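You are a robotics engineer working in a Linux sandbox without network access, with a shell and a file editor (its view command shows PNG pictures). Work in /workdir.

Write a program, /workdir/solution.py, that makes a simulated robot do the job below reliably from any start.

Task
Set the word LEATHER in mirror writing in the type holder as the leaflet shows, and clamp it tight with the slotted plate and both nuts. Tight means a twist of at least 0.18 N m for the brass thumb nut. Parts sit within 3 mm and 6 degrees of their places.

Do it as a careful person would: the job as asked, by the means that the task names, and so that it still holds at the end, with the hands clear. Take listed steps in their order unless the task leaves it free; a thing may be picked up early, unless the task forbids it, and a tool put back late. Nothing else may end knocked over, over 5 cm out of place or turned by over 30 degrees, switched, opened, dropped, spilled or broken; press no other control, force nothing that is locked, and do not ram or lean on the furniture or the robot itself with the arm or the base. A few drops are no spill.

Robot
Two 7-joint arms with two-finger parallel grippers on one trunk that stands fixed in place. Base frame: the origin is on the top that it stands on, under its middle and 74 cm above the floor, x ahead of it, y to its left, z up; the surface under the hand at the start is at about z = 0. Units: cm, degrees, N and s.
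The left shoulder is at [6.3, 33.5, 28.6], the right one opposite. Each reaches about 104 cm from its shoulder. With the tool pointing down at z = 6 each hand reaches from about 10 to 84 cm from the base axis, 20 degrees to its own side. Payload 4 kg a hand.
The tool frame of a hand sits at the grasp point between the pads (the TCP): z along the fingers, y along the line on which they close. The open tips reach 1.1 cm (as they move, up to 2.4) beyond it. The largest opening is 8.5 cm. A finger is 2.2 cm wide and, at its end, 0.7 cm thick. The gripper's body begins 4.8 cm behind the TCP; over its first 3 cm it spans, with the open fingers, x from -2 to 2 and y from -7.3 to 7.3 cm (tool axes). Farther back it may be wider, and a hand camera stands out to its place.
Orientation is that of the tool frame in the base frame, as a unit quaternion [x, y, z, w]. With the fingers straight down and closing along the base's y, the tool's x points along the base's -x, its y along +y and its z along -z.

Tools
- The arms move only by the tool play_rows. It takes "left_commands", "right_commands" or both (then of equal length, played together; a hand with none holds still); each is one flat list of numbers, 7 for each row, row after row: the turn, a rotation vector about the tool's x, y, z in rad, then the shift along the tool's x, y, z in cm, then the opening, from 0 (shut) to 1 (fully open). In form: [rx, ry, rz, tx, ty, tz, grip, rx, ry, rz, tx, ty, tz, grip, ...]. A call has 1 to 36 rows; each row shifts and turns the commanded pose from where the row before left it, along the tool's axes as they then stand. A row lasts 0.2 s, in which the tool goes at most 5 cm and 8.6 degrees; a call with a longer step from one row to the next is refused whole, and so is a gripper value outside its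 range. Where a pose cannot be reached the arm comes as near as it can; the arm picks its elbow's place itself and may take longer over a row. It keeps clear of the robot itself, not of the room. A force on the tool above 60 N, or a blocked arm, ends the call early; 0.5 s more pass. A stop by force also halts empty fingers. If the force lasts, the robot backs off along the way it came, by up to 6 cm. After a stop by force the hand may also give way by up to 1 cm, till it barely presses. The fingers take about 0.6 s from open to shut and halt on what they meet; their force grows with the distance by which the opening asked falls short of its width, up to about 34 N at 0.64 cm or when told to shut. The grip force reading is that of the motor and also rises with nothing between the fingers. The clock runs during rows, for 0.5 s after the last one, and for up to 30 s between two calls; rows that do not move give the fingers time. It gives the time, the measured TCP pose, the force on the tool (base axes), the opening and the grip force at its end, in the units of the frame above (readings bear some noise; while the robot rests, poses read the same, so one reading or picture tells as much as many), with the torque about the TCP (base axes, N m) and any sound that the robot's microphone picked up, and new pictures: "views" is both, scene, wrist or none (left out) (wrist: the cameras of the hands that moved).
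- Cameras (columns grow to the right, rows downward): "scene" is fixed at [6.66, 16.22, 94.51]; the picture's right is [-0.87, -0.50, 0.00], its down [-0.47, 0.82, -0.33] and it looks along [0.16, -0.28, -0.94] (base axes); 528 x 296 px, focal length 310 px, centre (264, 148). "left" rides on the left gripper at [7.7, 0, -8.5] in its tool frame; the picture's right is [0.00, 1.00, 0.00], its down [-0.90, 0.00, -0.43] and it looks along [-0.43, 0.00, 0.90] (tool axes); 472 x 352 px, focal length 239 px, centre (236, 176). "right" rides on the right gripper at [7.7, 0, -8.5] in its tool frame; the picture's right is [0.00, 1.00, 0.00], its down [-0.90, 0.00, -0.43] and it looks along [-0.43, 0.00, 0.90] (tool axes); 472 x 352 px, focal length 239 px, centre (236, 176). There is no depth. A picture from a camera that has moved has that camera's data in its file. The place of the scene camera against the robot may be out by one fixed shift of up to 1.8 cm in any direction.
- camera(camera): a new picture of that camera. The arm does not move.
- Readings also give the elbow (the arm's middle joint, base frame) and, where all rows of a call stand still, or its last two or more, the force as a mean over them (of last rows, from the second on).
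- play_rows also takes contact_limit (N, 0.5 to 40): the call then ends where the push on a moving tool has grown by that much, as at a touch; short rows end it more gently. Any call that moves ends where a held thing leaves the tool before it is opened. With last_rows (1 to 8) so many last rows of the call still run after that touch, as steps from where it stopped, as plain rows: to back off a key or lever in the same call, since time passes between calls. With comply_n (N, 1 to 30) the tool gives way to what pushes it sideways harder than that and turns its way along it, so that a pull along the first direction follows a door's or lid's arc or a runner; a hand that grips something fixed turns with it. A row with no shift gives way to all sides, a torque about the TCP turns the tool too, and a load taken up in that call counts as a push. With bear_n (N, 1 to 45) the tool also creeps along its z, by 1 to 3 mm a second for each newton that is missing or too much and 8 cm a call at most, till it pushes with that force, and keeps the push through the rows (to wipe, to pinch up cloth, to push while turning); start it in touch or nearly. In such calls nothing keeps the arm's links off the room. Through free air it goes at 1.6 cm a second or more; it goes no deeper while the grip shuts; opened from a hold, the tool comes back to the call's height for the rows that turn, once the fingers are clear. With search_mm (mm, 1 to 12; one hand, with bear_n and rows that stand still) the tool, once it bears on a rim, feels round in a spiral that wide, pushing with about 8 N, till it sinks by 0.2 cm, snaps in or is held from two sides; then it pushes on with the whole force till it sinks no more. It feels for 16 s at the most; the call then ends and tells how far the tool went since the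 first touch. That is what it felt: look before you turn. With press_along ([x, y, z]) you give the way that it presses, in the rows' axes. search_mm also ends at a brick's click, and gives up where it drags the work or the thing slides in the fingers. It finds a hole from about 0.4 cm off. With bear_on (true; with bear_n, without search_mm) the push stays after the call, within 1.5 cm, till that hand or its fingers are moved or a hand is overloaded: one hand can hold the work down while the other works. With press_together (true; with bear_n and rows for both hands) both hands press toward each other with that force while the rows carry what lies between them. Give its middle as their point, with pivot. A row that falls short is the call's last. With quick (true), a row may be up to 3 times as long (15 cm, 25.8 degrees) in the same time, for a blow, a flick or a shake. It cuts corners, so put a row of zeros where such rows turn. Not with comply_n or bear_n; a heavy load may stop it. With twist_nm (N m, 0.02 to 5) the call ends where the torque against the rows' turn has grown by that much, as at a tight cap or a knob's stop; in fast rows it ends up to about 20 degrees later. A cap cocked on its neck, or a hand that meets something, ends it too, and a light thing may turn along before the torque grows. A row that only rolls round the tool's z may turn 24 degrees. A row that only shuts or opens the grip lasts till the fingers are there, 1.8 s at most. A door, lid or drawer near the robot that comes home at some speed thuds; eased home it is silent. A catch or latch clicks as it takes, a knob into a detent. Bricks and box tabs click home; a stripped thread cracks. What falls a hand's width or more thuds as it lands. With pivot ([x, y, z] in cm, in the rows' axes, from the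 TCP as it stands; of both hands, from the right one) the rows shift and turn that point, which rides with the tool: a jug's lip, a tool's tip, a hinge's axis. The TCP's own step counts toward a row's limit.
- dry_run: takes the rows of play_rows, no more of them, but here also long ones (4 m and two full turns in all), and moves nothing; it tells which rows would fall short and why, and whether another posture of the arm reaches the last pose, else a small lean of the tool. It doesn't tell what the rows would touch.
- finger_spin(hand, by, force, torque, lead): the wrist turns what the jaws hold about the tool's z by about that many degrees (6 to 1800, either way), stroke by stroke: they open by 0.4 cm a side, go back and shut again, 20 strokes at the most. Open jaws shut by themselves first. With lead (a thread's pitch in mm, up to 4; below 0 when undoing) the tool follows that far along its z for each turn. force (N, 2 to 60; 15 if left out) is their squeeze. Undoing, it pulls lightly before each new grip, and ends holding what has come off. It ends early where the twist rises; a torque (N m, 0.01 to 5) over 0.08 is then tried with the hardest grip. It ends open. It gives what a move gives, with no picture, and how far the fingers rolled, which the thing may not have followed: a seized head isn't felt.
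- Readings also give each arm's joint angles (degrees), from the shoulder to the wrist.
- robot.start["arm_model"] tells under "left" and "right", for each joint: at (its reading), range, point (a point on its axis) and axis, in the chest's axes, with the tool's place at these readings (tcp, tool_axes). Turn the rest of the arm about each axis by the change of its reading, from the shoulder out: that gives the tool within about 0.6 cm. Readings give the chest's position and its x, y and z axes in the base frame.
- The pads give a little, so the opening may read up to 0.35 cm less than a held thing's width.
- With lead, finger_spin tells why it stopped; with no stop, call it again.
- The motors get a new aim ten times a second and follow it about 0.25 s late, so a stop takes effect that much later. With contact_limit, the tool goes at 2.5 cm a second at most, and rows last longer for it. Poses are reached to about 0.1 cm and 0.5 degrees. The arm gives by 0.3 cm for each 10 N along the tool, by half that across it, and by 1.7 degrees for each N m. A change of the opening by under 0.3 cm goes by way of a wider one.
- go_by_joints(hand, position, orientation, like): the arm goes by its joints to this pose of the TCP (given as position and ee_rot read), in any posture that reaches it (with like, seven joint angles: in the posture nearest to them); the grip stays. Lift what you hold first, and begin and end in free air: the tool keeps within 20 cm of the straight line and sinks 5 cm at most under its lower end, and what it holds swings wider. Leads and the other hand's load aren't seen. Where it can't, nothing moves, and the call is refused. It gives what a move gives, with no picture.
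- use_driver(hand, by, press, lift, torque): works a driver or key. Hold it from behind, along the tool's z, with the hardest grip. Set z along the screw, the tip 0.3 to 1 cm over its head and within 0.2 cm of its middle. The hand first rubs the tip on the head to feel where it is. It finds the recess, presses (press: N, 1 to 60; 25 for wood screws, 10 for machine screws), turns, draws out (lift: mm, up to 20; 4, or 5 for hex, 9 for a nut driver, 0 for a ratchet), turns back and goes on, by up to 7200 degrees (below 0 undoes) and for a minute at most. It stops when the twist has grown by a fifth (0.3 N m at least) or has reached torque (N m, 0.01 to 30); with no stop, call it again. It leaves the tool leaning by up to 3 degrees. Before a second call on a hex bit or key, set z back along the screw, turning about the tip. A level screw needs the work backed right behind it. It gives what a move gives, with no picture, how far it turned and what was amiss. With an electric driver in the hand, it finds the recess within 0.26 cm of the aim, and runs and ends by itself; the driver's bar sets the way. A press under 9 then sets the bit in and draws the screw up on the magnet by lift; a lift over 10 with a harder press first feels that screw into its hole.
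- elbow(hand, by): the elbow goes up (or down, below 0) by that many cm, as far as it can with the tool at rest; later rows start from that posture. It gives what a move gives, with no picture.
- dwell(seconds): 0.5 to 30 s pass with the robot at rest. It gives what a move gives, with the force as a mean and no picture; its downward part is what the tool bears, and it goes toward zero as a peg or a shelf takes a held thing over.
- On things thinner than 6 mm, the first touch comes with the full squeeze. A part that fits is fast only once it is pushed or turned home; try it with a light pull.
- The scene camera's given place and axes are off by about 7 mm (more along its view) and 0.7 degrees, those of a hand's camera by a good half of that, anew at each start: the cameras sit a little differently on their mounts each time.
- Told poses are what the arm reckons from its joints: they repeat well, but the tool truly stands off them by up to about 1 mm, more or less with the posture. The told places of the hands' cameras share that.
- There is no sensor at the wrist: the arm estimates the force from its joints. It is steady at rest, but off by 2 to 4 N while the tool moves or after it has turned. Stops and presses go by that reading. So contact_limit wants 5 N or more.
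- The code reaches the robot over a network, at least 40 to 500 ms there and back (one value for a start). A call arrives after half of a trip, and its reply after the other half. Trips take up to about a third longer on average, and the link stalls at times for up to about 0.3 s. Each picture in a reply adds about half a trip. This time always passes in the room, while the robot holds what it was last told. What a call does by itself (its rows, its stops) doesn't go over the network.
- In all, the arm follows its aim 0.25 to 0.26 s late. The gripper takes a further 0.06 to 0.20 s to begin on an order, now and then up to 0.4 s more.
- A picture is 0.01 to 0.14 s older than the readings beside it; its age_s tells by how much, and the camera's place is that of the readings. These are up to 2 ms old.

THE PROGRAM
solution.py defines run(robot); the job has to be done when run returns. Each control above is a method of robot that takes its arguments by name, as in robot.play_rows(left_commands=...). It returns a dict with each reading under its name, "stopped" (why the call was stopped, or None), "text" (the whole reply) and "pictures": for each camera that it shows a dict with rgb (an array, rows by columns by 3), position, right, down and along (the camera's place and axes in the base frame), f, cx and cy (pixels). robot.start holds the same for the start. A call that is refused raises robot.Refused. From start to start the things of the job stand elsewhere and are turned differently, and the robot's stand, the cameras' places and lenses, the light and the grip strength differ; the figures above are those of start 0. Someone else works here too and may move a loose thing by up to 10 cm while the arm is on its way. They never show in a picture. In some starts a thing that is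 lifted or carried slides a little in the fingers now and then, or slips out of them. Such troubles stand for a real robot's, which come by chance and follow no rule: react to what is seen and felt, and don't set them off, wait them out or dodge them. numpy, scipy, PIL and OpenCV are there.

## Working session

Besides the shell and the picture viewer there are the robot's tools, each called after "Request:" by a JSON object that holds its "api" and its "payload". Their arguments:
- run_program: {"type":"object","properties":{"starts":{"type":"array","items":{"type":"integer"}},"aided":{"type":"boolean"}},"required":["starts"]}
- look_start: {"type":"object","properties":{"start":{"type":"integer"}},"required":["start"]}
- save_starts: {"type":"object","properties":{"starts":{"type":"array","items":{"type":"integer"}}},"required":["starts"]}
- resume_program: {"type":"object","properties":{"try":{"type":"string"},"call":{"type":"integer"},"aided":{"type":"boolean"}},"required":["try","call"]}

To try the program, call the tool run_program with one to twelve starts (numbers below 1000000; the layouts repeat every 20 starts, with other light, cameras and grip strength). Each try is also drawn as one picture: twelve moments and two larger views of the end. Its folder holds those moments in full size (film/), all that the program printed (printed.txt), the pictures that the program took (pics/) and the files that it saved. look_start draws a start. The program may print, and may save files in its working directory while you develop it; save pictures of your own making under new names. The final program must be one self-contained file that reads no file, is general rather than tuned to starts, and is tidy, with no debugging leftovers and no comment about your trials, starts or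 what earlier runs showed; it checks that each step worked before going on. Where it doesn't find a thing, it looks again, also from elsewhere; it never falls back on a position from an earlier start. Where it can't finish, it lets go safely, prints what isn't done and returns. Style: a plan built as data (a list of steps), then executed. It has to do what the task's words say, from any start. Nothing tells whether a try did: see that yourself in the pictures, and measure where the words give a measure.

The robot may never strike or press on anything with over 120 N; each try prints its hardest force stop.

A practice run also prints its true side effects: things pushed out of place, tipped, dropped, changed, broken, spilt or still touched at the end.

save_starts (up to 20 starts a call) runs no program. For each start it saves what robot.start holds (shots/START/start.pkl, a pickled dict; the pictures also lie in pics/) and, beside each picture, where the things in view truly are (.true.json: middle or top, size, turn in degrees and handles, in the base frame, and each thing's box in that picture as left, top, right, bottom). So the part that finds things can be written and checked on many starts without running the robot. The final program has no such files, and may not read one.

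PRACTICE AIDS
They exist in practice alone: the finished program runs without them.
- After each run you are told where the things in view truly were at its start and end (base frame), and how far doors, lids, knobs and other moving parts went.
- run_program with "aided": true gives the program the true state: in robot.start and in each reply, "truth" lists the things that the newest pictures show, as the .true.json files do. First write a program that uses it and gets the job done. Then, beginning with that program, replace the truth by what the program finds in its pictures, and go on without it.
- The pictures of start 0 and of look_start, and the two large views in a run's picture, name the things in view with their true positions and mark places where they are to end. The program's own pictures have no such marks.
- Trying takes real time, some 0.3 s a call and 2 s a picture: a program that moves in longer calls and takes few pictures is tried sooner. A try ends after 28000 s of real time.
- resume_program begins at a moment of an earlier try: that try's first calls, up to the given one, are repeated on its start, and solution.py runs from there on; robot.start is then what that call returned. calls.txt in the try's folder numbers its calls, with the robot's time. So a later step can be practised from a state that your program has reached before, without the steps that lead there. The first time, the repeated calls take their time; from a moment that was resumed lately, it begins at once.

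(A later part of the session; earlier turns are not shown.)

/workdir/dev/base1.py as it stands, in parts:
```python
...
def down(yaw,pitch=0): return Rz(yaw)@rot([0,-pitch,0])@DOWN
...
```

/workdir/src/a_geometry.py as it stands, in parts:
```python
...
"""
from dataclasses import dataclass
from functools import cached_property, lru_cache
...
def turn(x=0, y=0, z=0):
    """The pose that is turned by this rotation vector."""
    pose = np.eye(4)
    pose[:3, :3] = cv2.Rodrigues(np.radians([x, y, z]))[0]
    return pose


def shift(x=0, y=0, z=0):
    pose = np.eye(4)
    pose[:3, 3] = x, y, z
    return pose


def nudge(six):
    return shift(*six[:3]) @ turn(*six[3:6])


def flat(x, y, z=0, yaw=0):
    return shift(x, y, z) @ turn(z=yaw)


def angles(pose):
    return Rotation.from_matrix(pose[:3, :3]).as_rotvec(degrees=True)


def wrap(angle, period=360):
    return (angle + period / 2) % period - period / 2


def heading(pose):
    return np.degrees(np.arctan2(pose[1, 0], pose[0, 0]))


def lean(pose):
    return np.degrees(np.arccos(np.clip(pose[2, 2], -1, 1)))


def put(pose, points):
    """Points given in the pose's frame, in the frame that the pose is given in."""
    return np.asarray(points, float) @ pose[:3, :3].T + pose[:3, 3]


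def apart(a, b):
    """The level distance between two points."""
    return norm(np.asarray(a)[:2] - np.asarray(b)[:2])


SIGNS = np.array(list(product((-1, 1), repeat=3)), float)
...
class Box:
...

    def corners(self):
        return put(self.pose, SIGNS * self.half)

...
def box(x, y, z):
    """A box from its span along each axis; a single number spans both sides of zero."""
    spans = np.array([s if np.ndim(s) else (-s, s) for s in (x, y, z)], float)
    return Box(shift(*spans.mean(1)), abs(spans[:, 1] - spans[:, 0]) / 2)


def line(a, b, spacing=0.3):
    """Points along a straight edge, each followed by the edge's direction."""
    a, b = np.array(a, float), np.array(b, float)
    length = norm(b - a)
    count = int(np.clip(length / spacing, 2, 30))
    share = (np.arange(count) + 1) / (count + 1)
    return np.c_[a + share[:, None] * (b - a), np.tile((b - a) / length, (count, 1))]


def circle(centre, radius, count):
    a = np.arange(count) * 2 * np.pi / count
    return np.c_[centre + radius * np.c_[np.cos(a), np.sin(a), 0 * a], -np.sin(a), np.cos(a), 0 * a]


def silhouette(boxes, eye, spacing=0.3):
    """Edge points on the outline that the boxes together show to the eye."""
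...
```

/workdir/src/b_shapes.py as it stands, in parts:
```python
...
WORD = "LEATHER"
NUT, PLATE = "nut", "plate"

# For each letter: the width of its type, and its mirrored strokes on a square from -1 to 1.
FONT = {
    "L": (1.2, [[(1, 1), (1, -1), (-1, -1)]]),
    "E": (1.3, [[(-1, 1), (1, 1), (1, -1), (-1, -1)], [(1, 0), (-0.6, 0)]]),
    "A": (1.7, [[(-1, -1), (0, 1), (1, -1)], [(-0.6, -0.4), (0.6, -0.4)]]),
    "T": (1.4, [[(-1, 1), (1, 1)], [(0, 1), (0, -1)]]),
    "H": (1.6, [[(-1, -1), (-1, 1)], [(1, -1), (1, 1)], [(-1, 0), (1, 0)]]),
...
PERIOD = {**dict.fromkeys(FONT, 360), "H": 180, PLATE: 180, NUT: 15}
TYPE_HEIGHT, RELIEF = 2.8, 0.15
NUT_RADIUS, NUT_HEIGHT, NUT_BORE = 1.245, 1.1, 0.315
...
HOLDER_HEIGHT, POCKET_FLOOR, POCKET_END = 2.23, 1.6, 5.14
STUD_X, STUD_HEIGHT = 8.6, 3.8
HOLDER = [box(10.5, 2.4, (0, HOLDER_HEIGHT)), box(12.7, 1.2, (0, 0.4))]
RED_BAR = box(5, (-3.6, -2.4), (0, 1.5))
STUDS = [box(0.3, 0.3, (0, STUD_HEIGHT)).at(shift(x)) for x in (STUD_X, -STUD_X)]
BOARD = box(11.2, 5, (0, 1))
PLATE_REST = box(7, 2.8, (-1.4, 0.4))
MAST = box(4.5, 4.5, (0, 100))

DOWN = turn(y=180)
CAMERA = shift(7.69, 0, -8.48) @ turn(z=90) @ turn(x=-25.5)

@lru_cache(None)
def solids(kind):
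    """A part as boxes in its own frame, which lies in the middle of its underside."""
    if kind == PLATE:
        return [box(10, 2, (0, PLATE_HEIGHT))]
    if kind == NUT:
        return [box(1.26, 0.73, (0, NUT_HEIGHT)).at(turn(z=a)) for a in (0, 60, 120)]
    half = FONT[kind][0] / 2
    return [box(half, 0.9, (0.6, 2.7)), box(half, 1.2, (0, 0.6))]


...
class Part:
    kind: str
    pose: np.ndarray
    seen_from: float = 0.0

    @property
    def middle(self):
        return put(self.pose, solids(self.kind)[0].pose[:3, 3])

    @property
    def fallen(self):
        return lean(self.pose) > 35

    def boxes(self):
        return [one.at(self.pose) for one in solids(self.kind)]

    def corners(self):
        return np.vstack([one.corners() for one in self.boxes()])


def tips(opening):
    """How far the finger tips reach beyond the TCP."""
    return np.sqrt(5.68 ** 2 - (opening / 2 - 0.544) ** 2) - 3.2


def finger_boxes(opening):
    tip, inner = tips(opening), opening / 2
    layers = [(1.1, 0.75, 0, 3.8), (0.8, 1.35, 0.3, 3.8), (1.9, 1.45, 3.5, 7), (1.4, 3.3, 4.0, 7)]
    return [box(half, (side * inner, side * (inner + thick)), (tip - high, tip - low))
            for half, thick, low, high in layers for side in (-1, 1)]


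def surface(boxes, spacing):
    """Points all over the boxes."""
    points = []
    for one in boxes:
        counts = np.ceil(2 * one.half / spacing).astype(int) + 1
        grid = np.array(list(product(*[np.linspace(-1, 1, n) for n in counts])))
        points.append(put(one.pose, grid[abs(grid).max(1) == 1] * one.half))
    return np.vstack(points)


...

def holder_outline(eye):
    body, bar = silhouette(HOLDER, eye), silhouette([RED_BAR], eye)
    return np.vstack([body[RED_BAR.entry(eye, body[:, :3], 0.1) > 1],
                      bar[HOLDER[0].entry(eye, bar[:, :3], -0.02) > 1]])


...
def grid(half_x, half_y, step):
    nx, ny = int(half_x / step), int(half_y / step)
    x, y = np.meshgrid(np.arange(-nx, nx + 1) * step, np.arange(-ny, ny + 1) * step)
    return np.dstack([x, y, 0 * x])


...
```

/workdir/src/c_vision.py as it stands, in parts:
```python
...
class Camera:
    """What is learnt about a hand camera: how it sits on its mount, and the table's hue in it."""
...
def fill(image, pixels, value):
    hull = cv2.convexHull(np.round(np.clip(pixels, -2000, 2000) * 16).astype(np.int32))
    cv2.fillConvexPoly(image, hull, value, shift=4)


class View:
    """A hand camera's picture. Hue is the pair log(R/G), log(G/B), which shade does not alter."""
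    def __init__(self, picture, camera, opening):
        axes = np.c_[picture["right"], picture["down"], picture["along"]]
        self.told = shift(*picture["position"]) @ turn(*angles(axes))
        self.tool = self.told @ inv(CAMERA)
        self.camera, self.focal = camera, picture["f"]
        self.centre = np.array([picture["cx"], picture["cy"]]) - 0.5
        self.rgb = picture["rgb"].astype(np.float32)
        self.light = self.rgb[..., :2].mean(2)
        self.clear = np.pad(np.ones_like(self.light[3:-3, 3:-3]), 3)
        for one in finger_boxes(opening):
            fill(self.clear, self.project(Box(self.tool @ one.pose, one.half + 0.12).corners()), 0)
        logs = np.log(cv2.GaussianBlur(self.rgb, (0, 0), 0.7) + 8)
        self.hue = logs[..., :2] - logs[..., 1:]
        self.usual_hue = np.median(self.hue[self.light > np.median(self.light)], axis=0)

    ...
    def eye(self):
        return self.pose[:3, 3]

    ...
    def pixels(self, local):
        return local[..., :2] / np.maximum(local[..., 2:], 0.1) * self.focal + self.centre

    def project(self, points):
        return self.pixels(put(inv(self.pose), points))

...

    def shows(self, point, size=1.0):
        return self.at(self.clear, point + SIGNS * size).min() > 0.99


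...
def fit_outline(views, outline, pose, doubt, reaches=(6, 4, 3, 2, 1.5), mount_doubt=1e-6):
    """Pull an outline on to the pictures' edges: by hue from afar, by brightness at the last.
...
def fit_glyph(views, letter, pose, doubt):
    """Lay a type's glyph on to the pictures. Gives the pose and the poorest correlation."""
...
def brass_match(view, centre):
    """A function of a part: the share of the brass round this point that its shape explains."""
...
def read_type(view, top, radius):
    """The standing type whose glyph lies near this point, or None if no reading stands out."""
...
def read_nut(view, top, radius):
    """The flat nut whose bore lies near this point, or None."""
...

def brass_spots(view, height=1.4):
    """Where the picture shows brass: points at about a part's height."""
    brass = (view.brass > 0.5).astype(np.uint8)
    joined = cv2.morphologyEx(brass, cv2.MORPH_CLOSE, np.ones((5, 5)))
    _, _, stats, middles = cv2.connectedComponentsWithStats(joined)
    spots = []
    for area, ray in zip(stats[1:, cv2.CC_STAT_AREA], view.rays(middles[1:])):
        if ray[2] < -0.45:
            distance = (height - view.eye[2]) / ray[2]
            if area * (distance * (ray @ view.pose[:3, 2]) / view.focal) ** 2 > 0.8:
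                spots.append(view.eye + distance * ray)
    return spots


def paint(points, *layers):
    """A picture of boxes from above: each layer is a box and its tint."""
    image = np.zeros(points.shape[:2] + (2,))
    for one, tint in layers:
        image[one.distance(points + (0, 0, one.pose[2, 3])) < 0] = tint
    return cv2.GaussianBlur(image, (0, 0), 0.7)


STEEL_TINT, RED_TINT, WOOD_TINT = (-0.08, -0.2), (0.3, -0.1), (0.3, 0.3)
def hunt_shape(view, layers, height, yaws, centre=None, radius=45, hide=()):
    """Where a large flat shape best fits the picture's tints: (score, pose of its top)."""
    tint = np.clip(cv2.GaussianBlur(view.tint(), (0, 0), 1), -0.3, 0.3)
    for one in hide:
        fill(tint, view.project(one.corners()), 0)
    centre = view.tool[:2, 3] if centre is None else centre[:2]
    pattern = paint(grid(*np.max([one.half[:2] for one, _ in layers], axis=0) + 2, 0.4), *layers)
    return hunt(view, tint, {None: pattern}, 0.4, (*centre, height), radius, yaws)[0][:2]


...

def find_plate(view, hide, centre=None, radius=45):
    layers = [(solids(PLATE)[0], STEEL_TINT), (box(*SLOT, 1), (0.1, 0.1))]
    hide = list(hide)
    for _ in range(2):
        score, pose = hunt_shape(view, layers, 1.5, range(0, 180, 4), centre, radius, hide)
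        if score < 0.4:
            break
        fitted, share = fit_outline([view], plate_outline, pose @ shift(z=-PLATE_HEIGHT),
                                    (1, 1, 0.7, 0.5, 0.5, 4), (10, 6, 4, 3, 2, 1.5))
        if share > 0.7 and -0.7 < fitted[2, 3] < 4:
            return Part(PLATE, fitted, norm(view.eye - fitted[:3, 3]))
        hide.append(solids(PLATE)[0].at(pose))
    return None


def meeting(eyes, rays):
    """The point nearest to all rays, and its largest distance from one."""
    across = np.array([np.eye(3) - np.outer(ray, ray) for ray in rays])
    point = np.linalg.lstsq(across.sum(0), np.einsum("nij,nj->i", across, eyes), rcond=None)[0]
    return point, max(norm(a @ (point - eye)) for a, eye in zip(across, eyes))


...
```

View /workdir/dev/a.png

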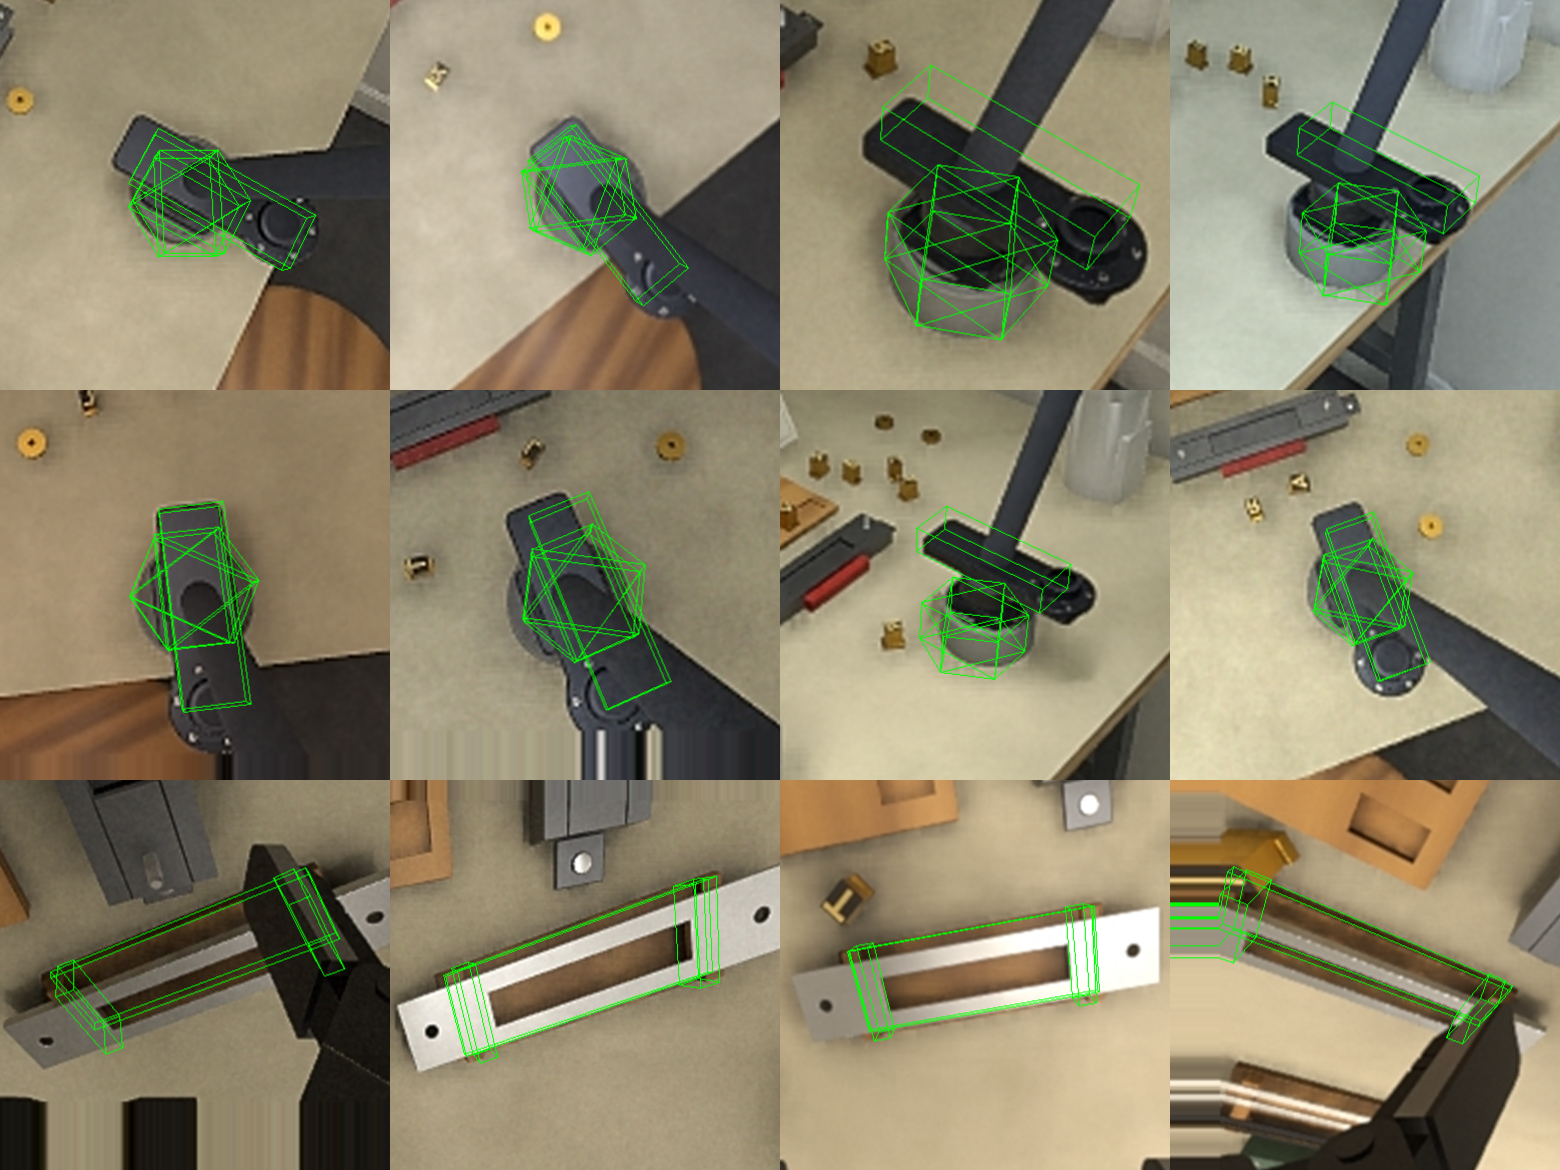

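```bash
cd /workdir && python - <<'E'
p='src/b_shapes.py'; s=open(p).read()
s=s.replace('NUT, PLATE = "nut", "plate"','NUT, PLATE = "nut", "plate"\nSPOT, STRANGER = "brass not yet read", "brass that cannot be read"')
s=s.replace('''PLATE_REST = box(7, 2.8, (-1.4, 0.4))
MAST = box(4.5, 4.5, (0, 100))
''','''PLATE_REST = [box(7.5, 2.6, (0, 0.5))] + [box((5.5 * s, 7.5 * s), 2.7, (0, 1.8)) for s in (-1, 1)]
MAST = drum(4.8, 8) + [box((-12, 7), 2.7, (9.5, 13)), box(1.8, 1.8, (0, 100))]
''')
s=s.replace('''        return [box(1.26, 0.73, (0, NUT_HEIGHT)).at(turn(z=a)) for a in (0, 60, 120)]
''','''        return drum(NUT_RADIUS, NUT_HEIGHT)
    if kind in (SPOT, STRANGER):
        return [box(1.4, 1.4, (0, TYPE_HEIGHT))]
''')
s=s.replace("seen_from: float = 0.0","seen_from: float = np.inf")
a=s.index('def surface'); b=s.index('def holder_outline')
s=s[:a]+'''@lru_cache(None)
def hand_points(opening):
    """Points all over the fingers, the knuckles, the camera and the wrist."""
    fingers = finger_boxes(opening)
    body = [box(2, 6.4 + opening / 9, (-9, -4.5)), box((3, 9.5), 2.2, (-12, -8))]
    wrist = [circle((0, 0, -z), 3.6 + z / 30, 12)[:, :3] for z in np.arange(7.5, 32, 2.5)]
    return np.vstack([surface(fingers[:4], 0.6), surface(fingers[4:], 1.5), surface(body, 2.5), *wrist])


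'''+s[b:]
s=s.replace("DOWN = turn(y=180)","WIDE_OPEN = 8.5\nDOWN = turn(y=180)")
open(p,'w').write(s)

p='src/a_geometry.py'; s=open(p).read()
s=s.replace('def line(a, b','''def drum(radius, height):
    """An upright twelve-sided prism, as boxes."""
    return [box(radius, 0.27 * radius, (0, height)).at(turn(z=a)) for a in range(0, 180, 30)]


def surface(boxes, spacing):
    """Points all over the boxes."""
    points = []
    for one in boxes:
        counts = np.ceil(2 * one.half / spacing).astype(int) + 1
        lattice = np.array(list(product(*[np.linspace(-1, 1, n) for n in counts])))
        points.append(put(one.pose, lattice[abs(lattice).max(1) == 1] * one.half))
    return np.vstack(points)


def clearance(points, boxes):
    return min((one.distance(points).min() for one in boxes), default=np.inf)


def line(a, b''')
s=s.replace("    def corners(self):\n        return put(self.pose, SIGNS * self.half)","    def corners(self, margin=0.0):\n        return put(self.pose, SIGNS * (self.half + margin))")
open(p,'w').write(s)

p='src/c_vision.py'; s=open(p).read()
s=s.replace('''        for one in finger_boxes(opening):
            fill(self.clear, self.project(Box(self.tool @ one.pose, one.half + 0.12).corners()), 0)
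''','''        self.blank(self.clear, [one.at(self.tool) for one in finger_boxes(opening)], 0.12)
''')
s=s.replace('''    def shows(self''','''    def blank(self, image, boxes, margin):
        """Wipe the boxes out of one of this view's images."""
        for one in boxes:
            local = put(inv(self.pose), surface([Box(one.pose, one.half + margin)], 5))
            if (local[:, 2] > 1).any():
                fill(image, self.pixels(local[local[:, 2] > 1]), 0)

    def shows(self''')
s=s.replace('''    for one in hide:
        fill(tint, view.project(one.corners()), 0)
''','''    view.blank(tint, hide, 0)
''')
s=s.replace("np.clip(pixels, -2000, 2000)","np.clip(pixels, -20000, 20000)")
a=s.index('def brass_spots'); b=s.index('def paint')
s=s[:a]+'''def refit(views, part, doubt, tries=((0, 0, 0),)):
    """The part's pose as the pictures show it, starting from each of some shifts, or None."""
    fits = []
    for offset in tries:
        pose = shift(*offset) @ part.pose
        if part.kind == PLATE:
            fits.append(fit_outline(views, plate_outline, pose, doubt))
        elif part.kind == NUT:
            fits.append(fit_outline(views, nut_outline, pose, (*doubt[:5], 0.01), (4, 2.5, 2, 1.5)))
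        else:
            fits.append(fit_glyph(views, part.kind, pose, doubt))
    pose, match = max(fits, key=itemgetter(1))
    return pose if match > {PLATE: 0.55, NUT: 0.45}.get(part.kind, 0.82) else None


def brass_spots(view, known=(), height=1.2):
    """Where the picture shows brass besides the known boxes: points at about a part's height."""
    brass = (view.brass > 0.5).astype(np.uint8)
    joined = cv2.morphologyEx(brass, cv2.MORPH_CLOSE, np.ones((5, 5)))
    view.blank(joined, known, 0.35)
    _, _, stats, middles = cv2.connectedComponentsWithStats(joined)
    spots = []
    for area, ray in zip(stats[1:, cv2.CC_STAT_AREA], view.rays(middles[1:])):
        if ray[2] < -0.55:
            distance = (height - view.eye[2]) / ray[2]
            if area * (distance * (ray @ view.pose[:3, 2]) / view.focal) ** 2 > 0.8:
                spots.append(view.eye + distance * ray)
    return spots


def climb(worth, part, sizes):
    """Shift and turn a part about its middle, in steps of these sizes, while its worth grows."""
    best = worth(part)
    for size in sizes:
        for step in np.vstack([np.eye(6), -np.eye(6)]) * size * (1, 1, 1, 30, 30, 30):
            moved = Part(part.kind, shift(*part.middle) @ nudge(step) @ shift(*-part.middle) @ part.pose)
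            value = worth(moved)
            if value > best:
                best, part = value, moved
    return best, part


def fit_fallen(views, centre, kinds):
    """The toppled type or nut that explains the brass round this point in all pictures, or None."""
    matches = [brass_match(view, centre) for view in views]

    def worth(part):
        return np.mean([match(part) for match in matches])

    def centred(kind, pose, point):
        return Part(kind, shift(*point - Part(kind, pose).middle) @ pose)

    letters = sorted(set(kinds) & set(FONT))
    attitudes = [("T", pose) for pose in (turn(), turn(y=90), turn(x=98), turn(y=180)) if letters]
    attitudes += [(NUT, turn()), (NUT, turn(y=90))]
    fits = []
    for kind, attitude in attitudes:
        guesses = [centred(kind, turn(z=yaw) @ attitude, centre) for yaw in range(0, 360, 15)]
        fits += [climb(worth, max(guesses[at:at + 12], key=worth), (0.3, 0.2, 0.1)) for at in (0, 12)]
    fits = [climb(worth, centred(kind, part.pose, part.middle), (0.1, 0.1, 0.05, 0.05))
            for _, part in sorted(fits, key=itemgetter(0))[-2:]
            for kind in ([NUT] if part.kind == NUT else letters)]
    value, part = max(fits, key=itemgetter(0))
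    return Part(part.kind, part.pose, norm(views[0].eye - centre)) if value > 0.8 else None


'''+s[b:]
s=s.replace('def find_plate','''def find_board(view, centre):
    score, pose = hunt_shape(view, [(BOARD, WOOD_TINT)], 1, range(0, 180, 4), centre, 25)
    pose, share = fit_outline([view], lambda eye: silhouette([BOARD], eye), pose @ shift(z=-1),
                              (1, 1, 0.05, 0.1, 0.1, 4))
    return BOARD.at(pose) if score > 0.6 and share > 0.6 else None


def find_plate''')
open(p,'w').write(s)
E
cat > src/d_arm.py <<'E'


# ----------------------------------------------------------------------------------- arms

class Trouble(Exception):
    """A step went wrong in a way that another attempt may put right."""


class Arm:
    """One arm: its kinematics, its moves, its camera and what it holds."""

    def __init__(self, robot, hand):
        model, chest = robot.start["arm_model"][hand], np.array(robot.start["chest position"])
        self.robot, self.hand, self.reply = robot, hand, robot.start
        self.points, self.axes = model["point"] + chest, np.array(model["axis"])
        self.rest, self.limits = np.array(model["at"]), np.array(model["range"])
        self.tool = nudge(np.r_[model["tcp"] + chest, angles(np.transpose(model["tool_axes"]))])
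        self.foot, self.side = self.points[0], np.sign(self.points[0][1])
        self.park = flat(52, 30 * self.side, 60, 180 - 4 * self.side) @ turn(y=45) @ DOWN
        self.camera, self.holder = Camera(), None
        self.aim, self.opening, self.load = self.measured(), WIDE_OPEN, None

    def reading(self, name):
        return np.array(self.reply[f"{self.hand}_{name}"], float)

    def measured(self):
        rotation = Rotation.from_quat(self.reading("ee_rot")).as_rotvec(degrees=True)
        return nudge(np.r_[self.reading("position"), rotation])

    @property
    def joints(self):
        return self.reading("joint angles")

    @property
    def width(self):
        return round(float(self.reading("grip_width")), 1)

    def bulk(self):
        """Points all over the hand and what it holds, in the tool's frame."""
        held = [surface(self.load.boxes(), 1.5)] if self.load else []
        return np.vstack([hand_points(self.width)] + held)

    def chain(self, joints):
        """The tool's pose, and a point and the axis of each joint."""
        pose, points, axes = np.eye(4), [], []
        for point, axis, angle in zip(self.points, self.axes, joints - self.rest):
            points.append(put(pose, point))
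            axes.append(pose[:3, :3] @ axis)
            hinge = turn(*axis * angle)
            hinge[:3, 3] = point - hinge[:3, :3] @ point
            pose = pose @ hinge
        return pose @ self.tool, np.array(points), np.array(axes)

    def links(self, joints):
        """Points along the middle of the arm, from the shoulder to the fingers."""
        tool, points, _ = self.chain(joints)
        ends = [points[1], points[3], points[5], tool[:3, 3]]
        return np.vstack([np.linspace(a, b, 10) for a, b in zip(ends, ends[1:])])

    def solve(self, pose, joints):
        """Joint angles for the pose, found from these with the third one kept, or None."""
        joints, free = np.array(joints, float), [0, 1, 3, 4, 5, 6]
        for _ in range(25):
            tool, points, axes = self.chain(joints)
            miss = np.r_[pose[:3, 3] - tool[:3, 3], angles(pose @ inv(tool)) / 2]
            if norm(miss) < 0.05:
                return wrap(joints)
            slopes = np.c_[np.radians(np.cross(axes, tool[:3, 3] - points)), axes / 2][free]
            step = np.linalg.solve(slopes @ slopes.T + np.eye(6) / 1e4, slopes @ miss)
            joints[free] += step * min(1, 30 / abs(step).max())
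        return None

    def postures(self, pose):
        """Joint angles that reach the pose with ease: elbow up, then swung away from the mast."""
        x, y, _ = put(pose, (0, 0, -31)) - self.foot
        bearing, sense = np.degrees(np.arctan2(y, x)), self.axes[0][2]
        joints = np.array([sense * bearing, 20, 0, 100, 0, 60, sense * wrap(heading(pose) - bearing)])
        for swing in (0, -25, -50):
            joints = self.solve(pose, np.r_[joints[:2], swing, joints[3:]])
            if joints is None:
                return
            spare = np.minimum(joints - self.limits[:, 0], self.limits[:, 1] - joints)
            if spare.min() > 9 and joints[3] > 25 and abs(joints[5]) > 10:
                yield joints

    def call(self, name, **arguments):
        """Work a control. Gives why it stopped, if it did."""
        self.reply = getattr(self.robot, name)(**arguments)
        stopped = self.reply["stopped"] or ""
        if stopped or name == "finger_spin" or "bear_n" in arguments:
            self.aim = self.measured()
        if self.load and ("left the tool" in stopped or self.width < 0.6):
            kind, self.load = self.load.kind, None
            raise Trouble(f"the {kind} slipped out of the fingers")
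        return stopped

    def play(self, poses, **options):
        for first in range(0, len(poses), 36):
            rows = []
            for pose in poses[first:first + 36]:
                step, self.aim = inv(self.aim) @ pose, pose
                rows += np.r_[np.radians(angles(step)), step[:3, 3], self.opening / WIDE_OPEN].tolist()
            stopped = self.call("play_rows", **{f"{self.hand}_commands": rows}, **options)
            if stopped:
                return stopped
        return ""

    def glide(self, goal, pace=1.5, **options):
        """Go straight to a pose that is turned little. A short last row lands it closely."""
        way = inv(self.aim) @ goal
        way = np.r_[way[:3, 3], angles(way)]
        length = max(norm(way[:3]), norm(way[3:]) / 5, 0.01)
        shares = np.linspace(0, 1, int(length / pace) + 2)[1:]
        if min(length, pace) > 0.6:
            shares = np.r_[shares * (1 - 0.3 / length), 1]
        return self.play([self.aim @ nudge(way * share) for share in shares], **options)

    def feel(self, goal, pace=0.3, force=8):
        """Go slowly toward the pose. Gives whether a touch ended the move."""
        return bool(self.glide(goal, pace, contact_limit=force))

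    def move(self, goal):
        self.arrive(goal, self.glide(goal))

    def rise(self, by):
        self.move(shift(z=by) @ self.aim)

    def swing(self, goal, joints):
        stopped = self.call("go_by_joints", hand=self.hand, position=goal[:3, 3].tolist(),
                            orientation=Rotation.from_matrix(goal[:3, :3]).as_quat().tolist(),
                            like=joints.tolist())
        self.arrive(goal, stopped)

    def arrive(self, goal, stopped):
        self.aim = self.measured()
        if stopped or norm(self.aim[:3, 3] - goal[:3, 3]) > 0.8:
            raise Trouble(f"the {self.hand} arm did not get where it was sent: {stopped or 'fell short'}")
        self.aim = goal

    def grip(self, opening):
        if opening > 0:
            self.load = None
        if opening != self.opening:
            self.opening = opening
            self.play([self.aim])

    def spin(self, by, torque):
        """Screw a nut down. Gives whether it took the torque."""
        self.load = None
        stopped = self.call("finger_spin", hand=self.hand, by=by, force=15, torque=torque, lead=1)
        self.opening = self.width
        self.grip(max(self.width, 3.6))
        return "rose to the torque" in stopped

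    def look(self):
        self.play([self.aim], views="wrist")
        pictures = self.reply["pictures"] or self.robot.camera(camera=self.hand)["pictures"]
        view = View(pictures[self.hand], self.camera, self.width)
        self.aim = view.tool
        return view
E
cat > src/e_bench.py <<'E'


# ------------------------------------------------------------------------------ the bench

# Tool places for looking over the table: x, y, z, the way the camera faces, and its lift.
OVERVIEWS = [
    [(35, 10, 38, 270, 0), (36, 0, 38, 180, 0), (30, -10, 38, 90, 0), (28, -10, 38, 10, 15),
     (34, 12, 38, 0, 15)],
    [(36, 26, 34, 0, 0), (38, -16, 34, 0, 0), (30, 22, 34, 90, 0), (24, 0, 34, 180, 0),
     (30, -16, 34, 250, 0)],
]
# Tool places for measuring the holder: X, Y, Z in its frame, and the way the camera faces.
HOLDER_VIEWS = [(-4, 2, 18, 0), (0, -7, 24, 70), (-2, 0, 11, 90), (4, -2, 18, 180), (2, 0, 11, 270)]
# Where a thing lies beside the tool when it is looked at closely.
NEAR_VIEWS = [(1.5, 5), (1.5, -5)]
SIDE_VIEWS = [(2, -11), (7.5, 0), (2, 11), (-8, 0)]
FREE_HEIGHT = 5.2


class Bench:
    """What is known of the things on the table, and how the arms get about among them."""

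    def __init__(self, robot):
        self.robot = robot
        self.arm, self.idle = Arm(robot, "left"), Arm(robot, "right")
        self.holder = self.board = self.leaflet = None
        self.rest, self.loose, self.placed, self.overviews = [], [], {}, []

    # ---- room to move

    def tall_things(self):
        boxes = MAST + [box(5, 5, (0, 34)).at(shift(*arm.foot[:2])) for arm in (self.arm, self.idle)]
        if self.holder is not None:
            boxes += [box((45 * s, 90 * s), 90, (0, 30)).at(self.holder) for s in (-1, 1)]
        return boxes + [self.leaflet] * bool(self.leaflet)

    def placed_boxes(self):
        return [one.at(self.holder) for part in self.placed.values() for one in part.boxes()]

    def low_things(self, but=None):
        boxes = [one.at(self.holder) for one in HOLDER + STUDS + [RED_BAR]]
        boxes += [one for part in self.loose if part is not but for one in part.boxes()]
        return boxes + self.placed_boxes() + self.rest + [self.board] * bool(self.board)

    def links_clear(self, arm, joints):
        other = self.idle if arm is self.arm else self.arm
        links = arm.links(joints)
        return (clearance(links, MAST + [self.leaflet] * bool(self.leaflet)) > 0
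                and clearance(links[:20], MAST) > 7
                and norm(links[:, None] - other.parked_links, axis=2).min() > 13)

    def posture(self, arm, pose):
        return next((joints for joints in arm.postures(pose) if self.links_clear(arm, joints)), None)

    def effort(self, arm, pose, bulk):
        """How far the joints must turn to come down on this pose: inf if the arm cannot."""
        column = np.vstack([put(shift(z=z) @ pose, bulk) for z in (0, 3.5, 7)])
        if clearance(column, self.tall_things()) < 0.3:
            return np.inf
        low, high = self.posture(arm, pose), self.posture(arm, shift(z=7) @ pose)
        return np.inf if low is None or high is None else abs(low - arm.joints).max()

    def way_clear(self, start, end):
        arm, bulk, tall = self.arm, self.arm.bulk(), self.tall_things()
        for joints in np.linspace(start, end, int(abs(end - start).max() / 4) + 3)[1:-1]:
            points = put(arm.chain(joints)[0], bulk)
            if (points[:, 2].min() < FREE_HEIGHT or clearance(points, tall) < 0.5
                    or not self.links_clear(arm, joints)):
                return False
        return True

    def travel(self, goal, detour=True):
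        """Bring the tool over this pose, as low as is clear of everything on the way."""
        arm = self.arm
        for height in (6.5, 9, 13, 20, 30, 40):
            start, end = (shift(z=max(height - put(pose, arm.bulk())[:, 2].min(), 0)) @ pose
                          for pose in (arm.aim, goal))
            first, last = arm.solve(start, arm.joints), self.posture(arm, end)
            if first is None or last is None or not self.way_clear(first, last):
                continue
            if start[2, 3] > arm.aim[2, 3] + 0.3:
                arm.move(start)
            with suppress(self.robot.Refused):
                return arm.swing(end, last)
        if not detour:
            raise Trouble(f"the {arm.hand} arm has no clear way")
        self.travel(flat(34, 4 * arm.side, 36, 130 * arm.side) @ DOWN, False)
        return self.travel(goal, False)

    def use(self, arm):
        """Make this arm the working one, and park the other."""
        if arm is not self.arm:
            self.travel(self.arm.park)
            self.arm, self.idle = arm, self.arm
        if arm.holder is None:
            self.calibrate()
        self.holder = arm.holder

    # ---- looking

    def look_from(self, pose):
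        self.travel(pose)
        if self.arm.aim[2, 3] > pose[2, 3] + 0.5:
            self.arm.move(pose)
        self.arm.grip(WIDE_OPEN)
        return self.arm.look()

    def look_over(self, places):
        side = self.arm.side
        poses = [flat(x, y * side, z, yaw * side) @ turn(y=-lift) @ DOWN for x, y, z, yaw, lift in places]
        return [self.look_from(pose) for pose in poses
                if self.effort(self.arm, pose, hand_points(WIDE_OPEN)) < np.inf]

    def look_at(self, point, offsets=NEAR_VIEWS, height=9.5):
        """At least two pictures of a point, with the hand turned as little as will do."""
        for lift, arm in product((0, 6, 12), (self.arm, self.idle)):
            for yaw in sorted(range(-180, 180, 20), key=abs):
                above = flat(*point[:2], point[2] + height + lift, heading(arm.aim @ DOWN) + yaw) @ DOWN
                poses = [above @ shift(-x, -y) for x, y in offsets]
                poses = [pose for pose in poses if self.effort(arm, pose, hand_points(WIDE_OPEN)) < 250]
                if len(poses) >= max(2, len(offsets) - 1):
                    self.use(arm)
                    return [self.masked(self.look_from(pose)) for pose in poses]
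        return []

    def masked(self, view):
        """The view without the brass that is printed on the leaflet or already in the holder."""
        view.blank(view.brass, self.placed_boxes() + [self.leaflet] * bool(self.leaflet), 0.25)
        return view

    def calibrate(self, views=()):
        """Measure the holder and the camera's mount together, from all round."""
        arm, views = self.arm, list(views)
        for x, y, z, yaw in HOLDER_VIEWS:
            poses = [self.holder @ flat(x * arm.side, y + out, z, 90 + yaw * arm.side) @ DOWN
                     for out in (0, 4, 8)]
            poses = [pose for pose in poses if self.effort(arm, pose, hand_points(WIDE_OPEN)) < np.inf]
            views += [self.look_from(pose) for pose in poses[:1]]
        holder, share = fit_outline(views, holder_outline, self.holder, (1, 1, 0.03, 0.03, 0.03, 3),
                                    (20, 14, 10, 6, 4, 3, 2, 1.5, 1.5), 0.4)
        if share < 0.6:
            arm.camera.mount = np.eye(4)
            raise Trouble("the pictures of the holder do not agree")
        ring = put(holder, circle((0, 0, 0), 1, 60)[:, :3] * (15, 6, 0))
        hues = [view.at(view.hue, ring)[view.at(view.clear, ring) > 0.99] for view in views]
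        arm.camera.table_hue = np.median(np.vstack(hues), axis=0)
        self.holder = arm.holder = flat(*holder[:2, 3], 0, heading(holder))
        return views

    def sight_holder(self, views, hide=()):
        """The holder's pose as the arm reckons it in the posture of these pictures."""
        views = [copy(view) for view in views]
        for view in views:
            view.clear = view.clear.copy()
            view.blank(view.clear, self.placed_boxes() + list(hide), 0.15)
        pose, share = fit_outline(views, holder_outline, self.holder,
                                  (0.05, 0.05, 0.02, 0.01, 0.01, 0.2), (4, 2.5, 2, 1.5))
        return pose if share > 0.5 and apart(pose[:3, 3], self.holder[:3, 3]) < 0.35 else self.holder

    # ---- knowing where things are

    def floor_at(self, point):
        """The height at which a part would stand at this point."""
        for support, height in ((HOLDER[0].at(self.holder), 1.9), (self.board, 0.7)):
            if support and support.distance(np.r_[point[:2], 0.5]) < 0:
                return height
        return 0.0

    def read(self, view, point):
        """The standing type or flat nut that the view shows toward this point, or None."""
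        def at(height):
            return view.eye + (point - view.eye) * (height - view.eye[2]) / (point[2] - view.eye[2])

        floor = self.floor_at(at(self.floor_at(point) + 1.2))
        return read_nut(view, at(floor + NUT_HEIGHT), 1.2) or read_type(view, at(floor + TYPE_HEIGHT), 2)

    def enter(self, part):
        """List a part, unless what stands there has been seen from nearer by."""
        twins = [other for other in self.loose if (other.kind == PLATE) == (part.kind == PLATE)
                 and apart(other.middle, part.middle) < {PLATE: np.inf, SPOT: 2}.get(other.kind, 1.2)]
        if all(other.kind == SPOT or other.seen_from > part.seen_from for other in twins):
            self.loose = [other for other in self.loose if other not in twins] + [part]
            if part.kind == PLATE and abs(part.pose[2, 3] - 1.4) < 0.6 and lean(part.pose) < 2:
                stand = flat(*part.middle[:2], 0, heading(part.pose))
                if not self.floor_at(part.middle):
                    self.rest = [one.at(stand) for one in PLATE_REST]

    def note(self, view):
        """List the brass in a picture that the parts known so far do not explain."""
        def known(limit):
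            return [one for part in self.loose if part.kind not in (SPOT, PLATE)
                    and part.seen_from < limit * norm(view.eye - part.middle) for one in part.boxes()]

        for point in brass_spots(view, known(1.2)):
            if norm(point - view.eye) < min(30, 1.35 * view.eye[2]) and view.shows(point, 1.3):
                part = self.read(view, point)
                if part:
                    self.enter(part)
        for point in brass_spots(view, known(np.inf)):
            listed = any(apart(point, part.middle) < (2.5 if part.kind == SPOT else 1.5)
                         for part in self.loose if part.kind != PLATE)
            if not listed and point[0] > -5 and apart(point, self.holder[:3, 3]) < 48:
                self.loose.append(Part(SPOT, flat(*point[:2], self.floor_at(point))))

    def take_stock(self, views):
        self.overviews += views
        for view in sorted(views, key=lambda view: view.eye[2]):
            self.board = self.board or find_board(view, self.holder[:3, 3])
        for view in views:
            self.note(self.masked(view))
            if PLATE in self.missing() and not any(part.kind == PLATE for part in self.loose):
                plate = find_plate(view, [one.at(self.holder) for one in HOLDER])
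                if plate:
                    self.enter(plate)

    def missing(self):
        return [seat.kind for seat in SEATS if seat not in self.placed]

    def settled(self, views, part):
        """The part measured from all views, or None. It rests level unless they show otherwise."""
        sight = (part.middle - views[0].eye) / (part.middle[2] - views[0].eye[2])
        pose = refit(views, part, (0.5, 0.5, 0.5, 8, 8, 8), np.outer((-0.6, 0, 0.6, 1.2), sight))
        if pose is None:
            return None
        top = shift(z=Part(part.kind, np.eye(4)).corners()[:, 2].max())
        if lean(pose) < (1.5 if part.kind == PLATE else 7):
            pose = flat(*(pose @ top)[:3, 3], heading(pose)) @ inv(top)
            pose[2, 3] *= pose[2, 3] > 0.25
        return Part(part.kind, pose, 0.0)

    def examine_plate(self, point):
        views = self.look_at(point, [(3, 6), (3, -6)], 18)
        for hide, view in product(([one.at(self.holder) for one in HOLDER], []), views):
            plate = find_plate(view, hide, point, 14)
            plate = plate and self.settled(views, plate)
            if plate:
                return plate, views
        return None, views

    def examine_brass(self, point):
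        views, sightings = [], []
        for offsets in (NEAR_VIEWS, SIDE_VIEWS):
            fresh = self.look_at(point, offsets)
            views += fresh
            for view in fresh:
                spots = brass_spots(view, height=point[2])
                spot = min(spots + [point + (2.5, 0, 0)], key=lambda spot: apart(spot, point))
                seen = apart(spot, point) < 2.4
                sightings += [(view, spot)] * bool(seen)
                part = self.read(view, spot if seen else point)
                if part and clearance(part.middle, self.placed_boxes()) > 0:
                    part = self.settled([view] + [other for other in fresh if other is not view
                                                  and other.shows(part.middle)], part)
                    if part:
                        return part, views
            if not sightings:
                return None, views
        part = None
        if len(sightings) > 2:
            rays = [(spot - view.eye) / norm(spot - view.eye) for view, spot in sightings]
            centre, miss = meeting([view.eye for view, _ in sightings], rays)
            if miss < 1.5 and -0.5 < centre[2] < 6:
                part = fit_fallen([view for view, _ in sightings], centre, self.missing())
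        if part and (part.fallen or part.kind == NUT):
            return Part(part.kind, part.pose, 0.0), views
        return Part(STRANGER, flat(*sightings[0][1][:2], self.floor_at(point))), views

    def examine(self, thing):
        """Look closely where a thing was, and list what is there now."""
        point = thing.middle
        part, views = self.examine_plate(point) if thing.kind == PLATE else self.examine_brass(point)
        self.loose.remove(thing)
        for other in self.loose:
            other.seen_from = max(other.seen_from, 1.0)
        if part:
            self.enter(part)
        for view in views:
            self.note(view)
        return part

    def find(self, kind):
        """A freshly measured part of this kind, or else a fallen type, which may be the one."""
        for places in OVERVIEWS + [None]:
            for _ in range(20):
                ranks = [(rank, apart(part.middle, self.arm.aim[:3, 3]), part) for part in self.loose
                         for rank, fits in enumerate((part.kind == kind and not part.fallen,
                                                      part.fallen and (part.kind in FONT) == (kind in FONT),
                                                      part.kind == SPOT))
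                         if fits and (part.kind == PLATE) == (kind == PLATE)]
                if not ranks:
                    break
                part = self.examine(min(ranks, key=itemgetter(0, 1))[2])
                if part and (part.kind == kind or part.fallen and part.kind in FONT and kind in FONT):
                    return part
            if places:
                self.loose = [part for part in self.loose if part.kind != STRANGER
                              and (part.seen_from <= 1 or part.kind == PLATE)]
                self.take_stock(self.look_over(places))
        self.loose = []
        self.take_stock(self.look_over(OVERVIEWS[0]))
        raise Trouble(f"no {kind} is to be seen")
E
sed -i 's/^from dataclasses import dataclass/from contextlib import suppress\nfrom copy import copy\nfrom dataclasses import dataclass/' src/a_geometry.py
python - <<'E'
p='/workdir/src/d_arm.py'; s=open(p).read()
s=s.replace("        self.camera, self.holder = Camera(), None\n","        self.parked = next(self.postures(self.park))\n        self.parked_links = self.links(self.parked)\n        self.camera, self.holder = Camera(), None\n")
open(p,'w').write(s)
E
cat > src/f_grasp.py <<'E'


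# ------------------------------------------------------------------- seats and grasp plans

@dataclass(frozen=True)
class Seat:
    """Where a part belongs, in the holder's frame."""
    kind: str
    x: float
    z: float

    def poses(self, holder):
        return [holder @ flat(self.x, 0, self.z, yaw) for yaw in range(0, 360, PERIOD[self.kind])]

    def admits(self, tool):
        """Whether the part can be put in with the tool at this pose in the part's frame."""
        if lean(tool @ DOWN) > 1:
            return False
        if self.kind == NUT:
            return norm(tool[:2, 3]) < 0.1
        clear_of_neighbour = self.kind == PLATE or tool[0, 3] + 1.2 < FONT[self.kind][0] / 2
        return abs(tool[1, 1]) > 0.9 and clear_of_neighbour and tool[2, 3] < 4.2


def type_seats():
    """The types lie packed against the pocket's first end; the last one sits amid the play."""
    widths = np.array([FONT[letter][0] for letter in WORD])
    places = POCKET_END - np.cumsum(widths + 0.01) + widths / 2
    places[-1] = (places[-1] + widths[-1] / 2 - POCKET_END) / 2
    return [Seat(letter, x, POCKET_FLOOR) for letter, x in zip(WORD, places)]


TYPE_SEATS = type_seats()
PLATE_SEAT = Seat(PLATE, 0, HOLDER_HEIGHT)
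NUT_SEATS = [Seat(NUT, x, STUD_HEIGHT - 0.43) for x in (STUD_X, -STUD_X)]
SEATS = TYPE_SEATS + [PLATE_SEAT] + NUT_SEATS

QUARTER_TURNS = [turn(*vector) for vector in Rotation.create_group("O").as_rotvec(degrees=True)]
PAD = grid(1.05, 1.85, 0.1).reshape(-1, 3)[:, [0, 2, 1]] - (0, 0, 1.85)


@dataclass
class Grasp:
    """The tool's pose in the part's frame, the part's width there and the opening to come with."""
    tool: np.ndarray
    width: float
    opening: float
    cost: float


def hold_choices(part, frame, half, tilt):
    """Grasps across one pair of a part's faces, by depth, offset and opening; the firmest first."""
    width = round(2 * half[1], 1)
    offsets = {PLATE: (1.5,), NUT: (0.4, 0.8)}.get(part.kind, (abs(1.25 - half[0]), 0.9, 1.3))
    grasps = []
    for depth, offset in product((1.6, 1.1, 0.8, 0.45), np.r_[0, offsets, np.negative(offsets)]):
        tip = shift(offset, 0, depth - half[2] - 1.1 * abs(np.sin(np.radians(tilt)))) @ turn(y=tilt)
        face = half * (0.3, 1, 1) if part.kind == NUT and not part.fallen else half
        area = (abs(put(tip, PAD)) < face).all(1).sum() / 100
        if depth < 2 * half[2] and area > 0.3:
            cost = 0.7 / area + 0.3 * abs(offset) + abs(tilt) / 60
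            grasps += [Grasp(frame @ tip @ shift(z=-tips(width)), width, width + play, cost + extra)
                       for play, extra in ((1.6, 0), (0.7, 0.4))]
    return sorted(grasps, key=lambda grasp: grasp.cost)


def grasps_for(bench, part, tilts):
    """For each attitude of the tool, the grasp that best keeps clear of the things round the part."""
    near = [one for one in bench.low_things(part) + bench.tall_things() if one.distance(part.middle) < 16]
    body = solids(part.kind)[0]
    half = np.array([NUT_RADIUS, NUT_RADIUS, NUT_HEIGHT / 2]) if part.kind == NUT else body.half
    spins = range(0, 90, 15) if part.kind == NUT else [0]
    frames = [body.pose @ turn(z=spin) @ quarter for spin in spins for quarter in QUARTER_TURNS]
    steepest = min(lean(part.pose @ frame @ DOWN) for frame in frames)
    chosen = []
    for frame, tilt in product(frames, tilts):
        sides = half if part.kind == NUT and abs(frame[2, 2]) > 0.9 else None
        if sides is None:
            sides = np.where(abs(frame[2, :3]) > 0.9, half[2], np.where(abs(frame[1, :3]) > 0.9, *half[1::-1]))
        if lean(part.pose @ frame @ DOWN) > steepest + 1 or sides[1] > 3:
            continue
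        foot = part.boxes()[1:] if part.kind in FONT and abs(frame[0, 1]) < 0.1 else []
        best = None
        for grasp in hold_choices(part, frame, sides, tilt):
            if best and grasp.cost > best.cost:
                break
            points = put(part.pose @ grasp.tool,
                         np.vstack([hand_points(grasp.opening), hand_points(grasp.width)]))
            room = clearance(points[points[:, 2] < 6], near + foot) if points[:, 2].min() > 0.03 else 0
            grasp.cost += 0.2 / max(min(room, 0.5), 0.01)
            if room > 0.08 and (not best or grasp.cost < best.cost):
                best = grasp
        chosen += [best] * bool(best)
    return sorted(chosen, key=lambda grasp: grasp.cost)


def free_spots(bench, part, near):
    """Bare places on the table that both arms reach; roomy ones near this point first."""
    spots = put(bench.holder, grid(26, 16, 2).reshape(-1, 3))
    patches = spots[:, None] + grid(2, 2, 1).reshape(-1, 3)
    bare = np.max([view.at(view.bare_table, patches) for view in bench.overviews], axis=0).mean(1) > 0.9
    room = np.min([one.distance(spots) for one in bench.low_things(part)]
                  + [one.distance(spots) - 6 for one in bench.tall_things()], axis=0)
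    reach = np.array([norm((spots - arm.foot)[:, :2], axis=1) for arm in (bench.arm, bench.idle)])
    good = (room > 3.5) & (reach.min(0) > 32) & (reach.max(0) < 66)
    cost = norm((spots - near)[:, :2], axis=1) - 4 * np.minimum(room, 7) + 100 * ~bare
    return spots[good][np.argsort(cost[good])][:40:4]


def standing_place(bench, arm, part, grasp, attitudes):
    """A pose on the bare table at which the arm can leave the part in one of these attitudes."""
    bulk, low = hand_points(grasp.opening), bench.low_things(part)
    for spot, attitude in product(free_spots(bench, part, part.middle), attitudes):
        if lean(attitude @ grasp.tool @ DOWN) > 62:
            continue
        lying = Part(part.kind, attitude)
        attitude = shift(*-lying.middle[:2], -lying.corners()[:, 2].min()) @ attitude
        keep = heading(part.pose @ grasp.tool @ turn(z=90)) - heading(attitude @ grasp.tool @ turn(z=90))
        for yaw in (0, 45, -45, 90, -90, 135, -135, 180):
            pose = flat(*spot[:2], 0, keep + yaw) @ attitude
            points = put(pose @ grasp.tool, bulk)
            if (points[:, 2].min() > 0.03 and clearance(points, low) > 0.8
                    and bench.effort(arm, pose @ grasp.tool, bulk) < np.inf):
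                return pose
    return None


def plan_direct(bench, part, seat):
    """An arm, a grasp and which of the seat's like poses to take, or None."""
    if part.kind != seat.kind or lean(part.pose) > (20 if part.kind == PLATE else 1):
        return None
    grasps = grasps_for(bench, part, [0], seat)
    return grasps
E
echo
```

```text
(no output)
```

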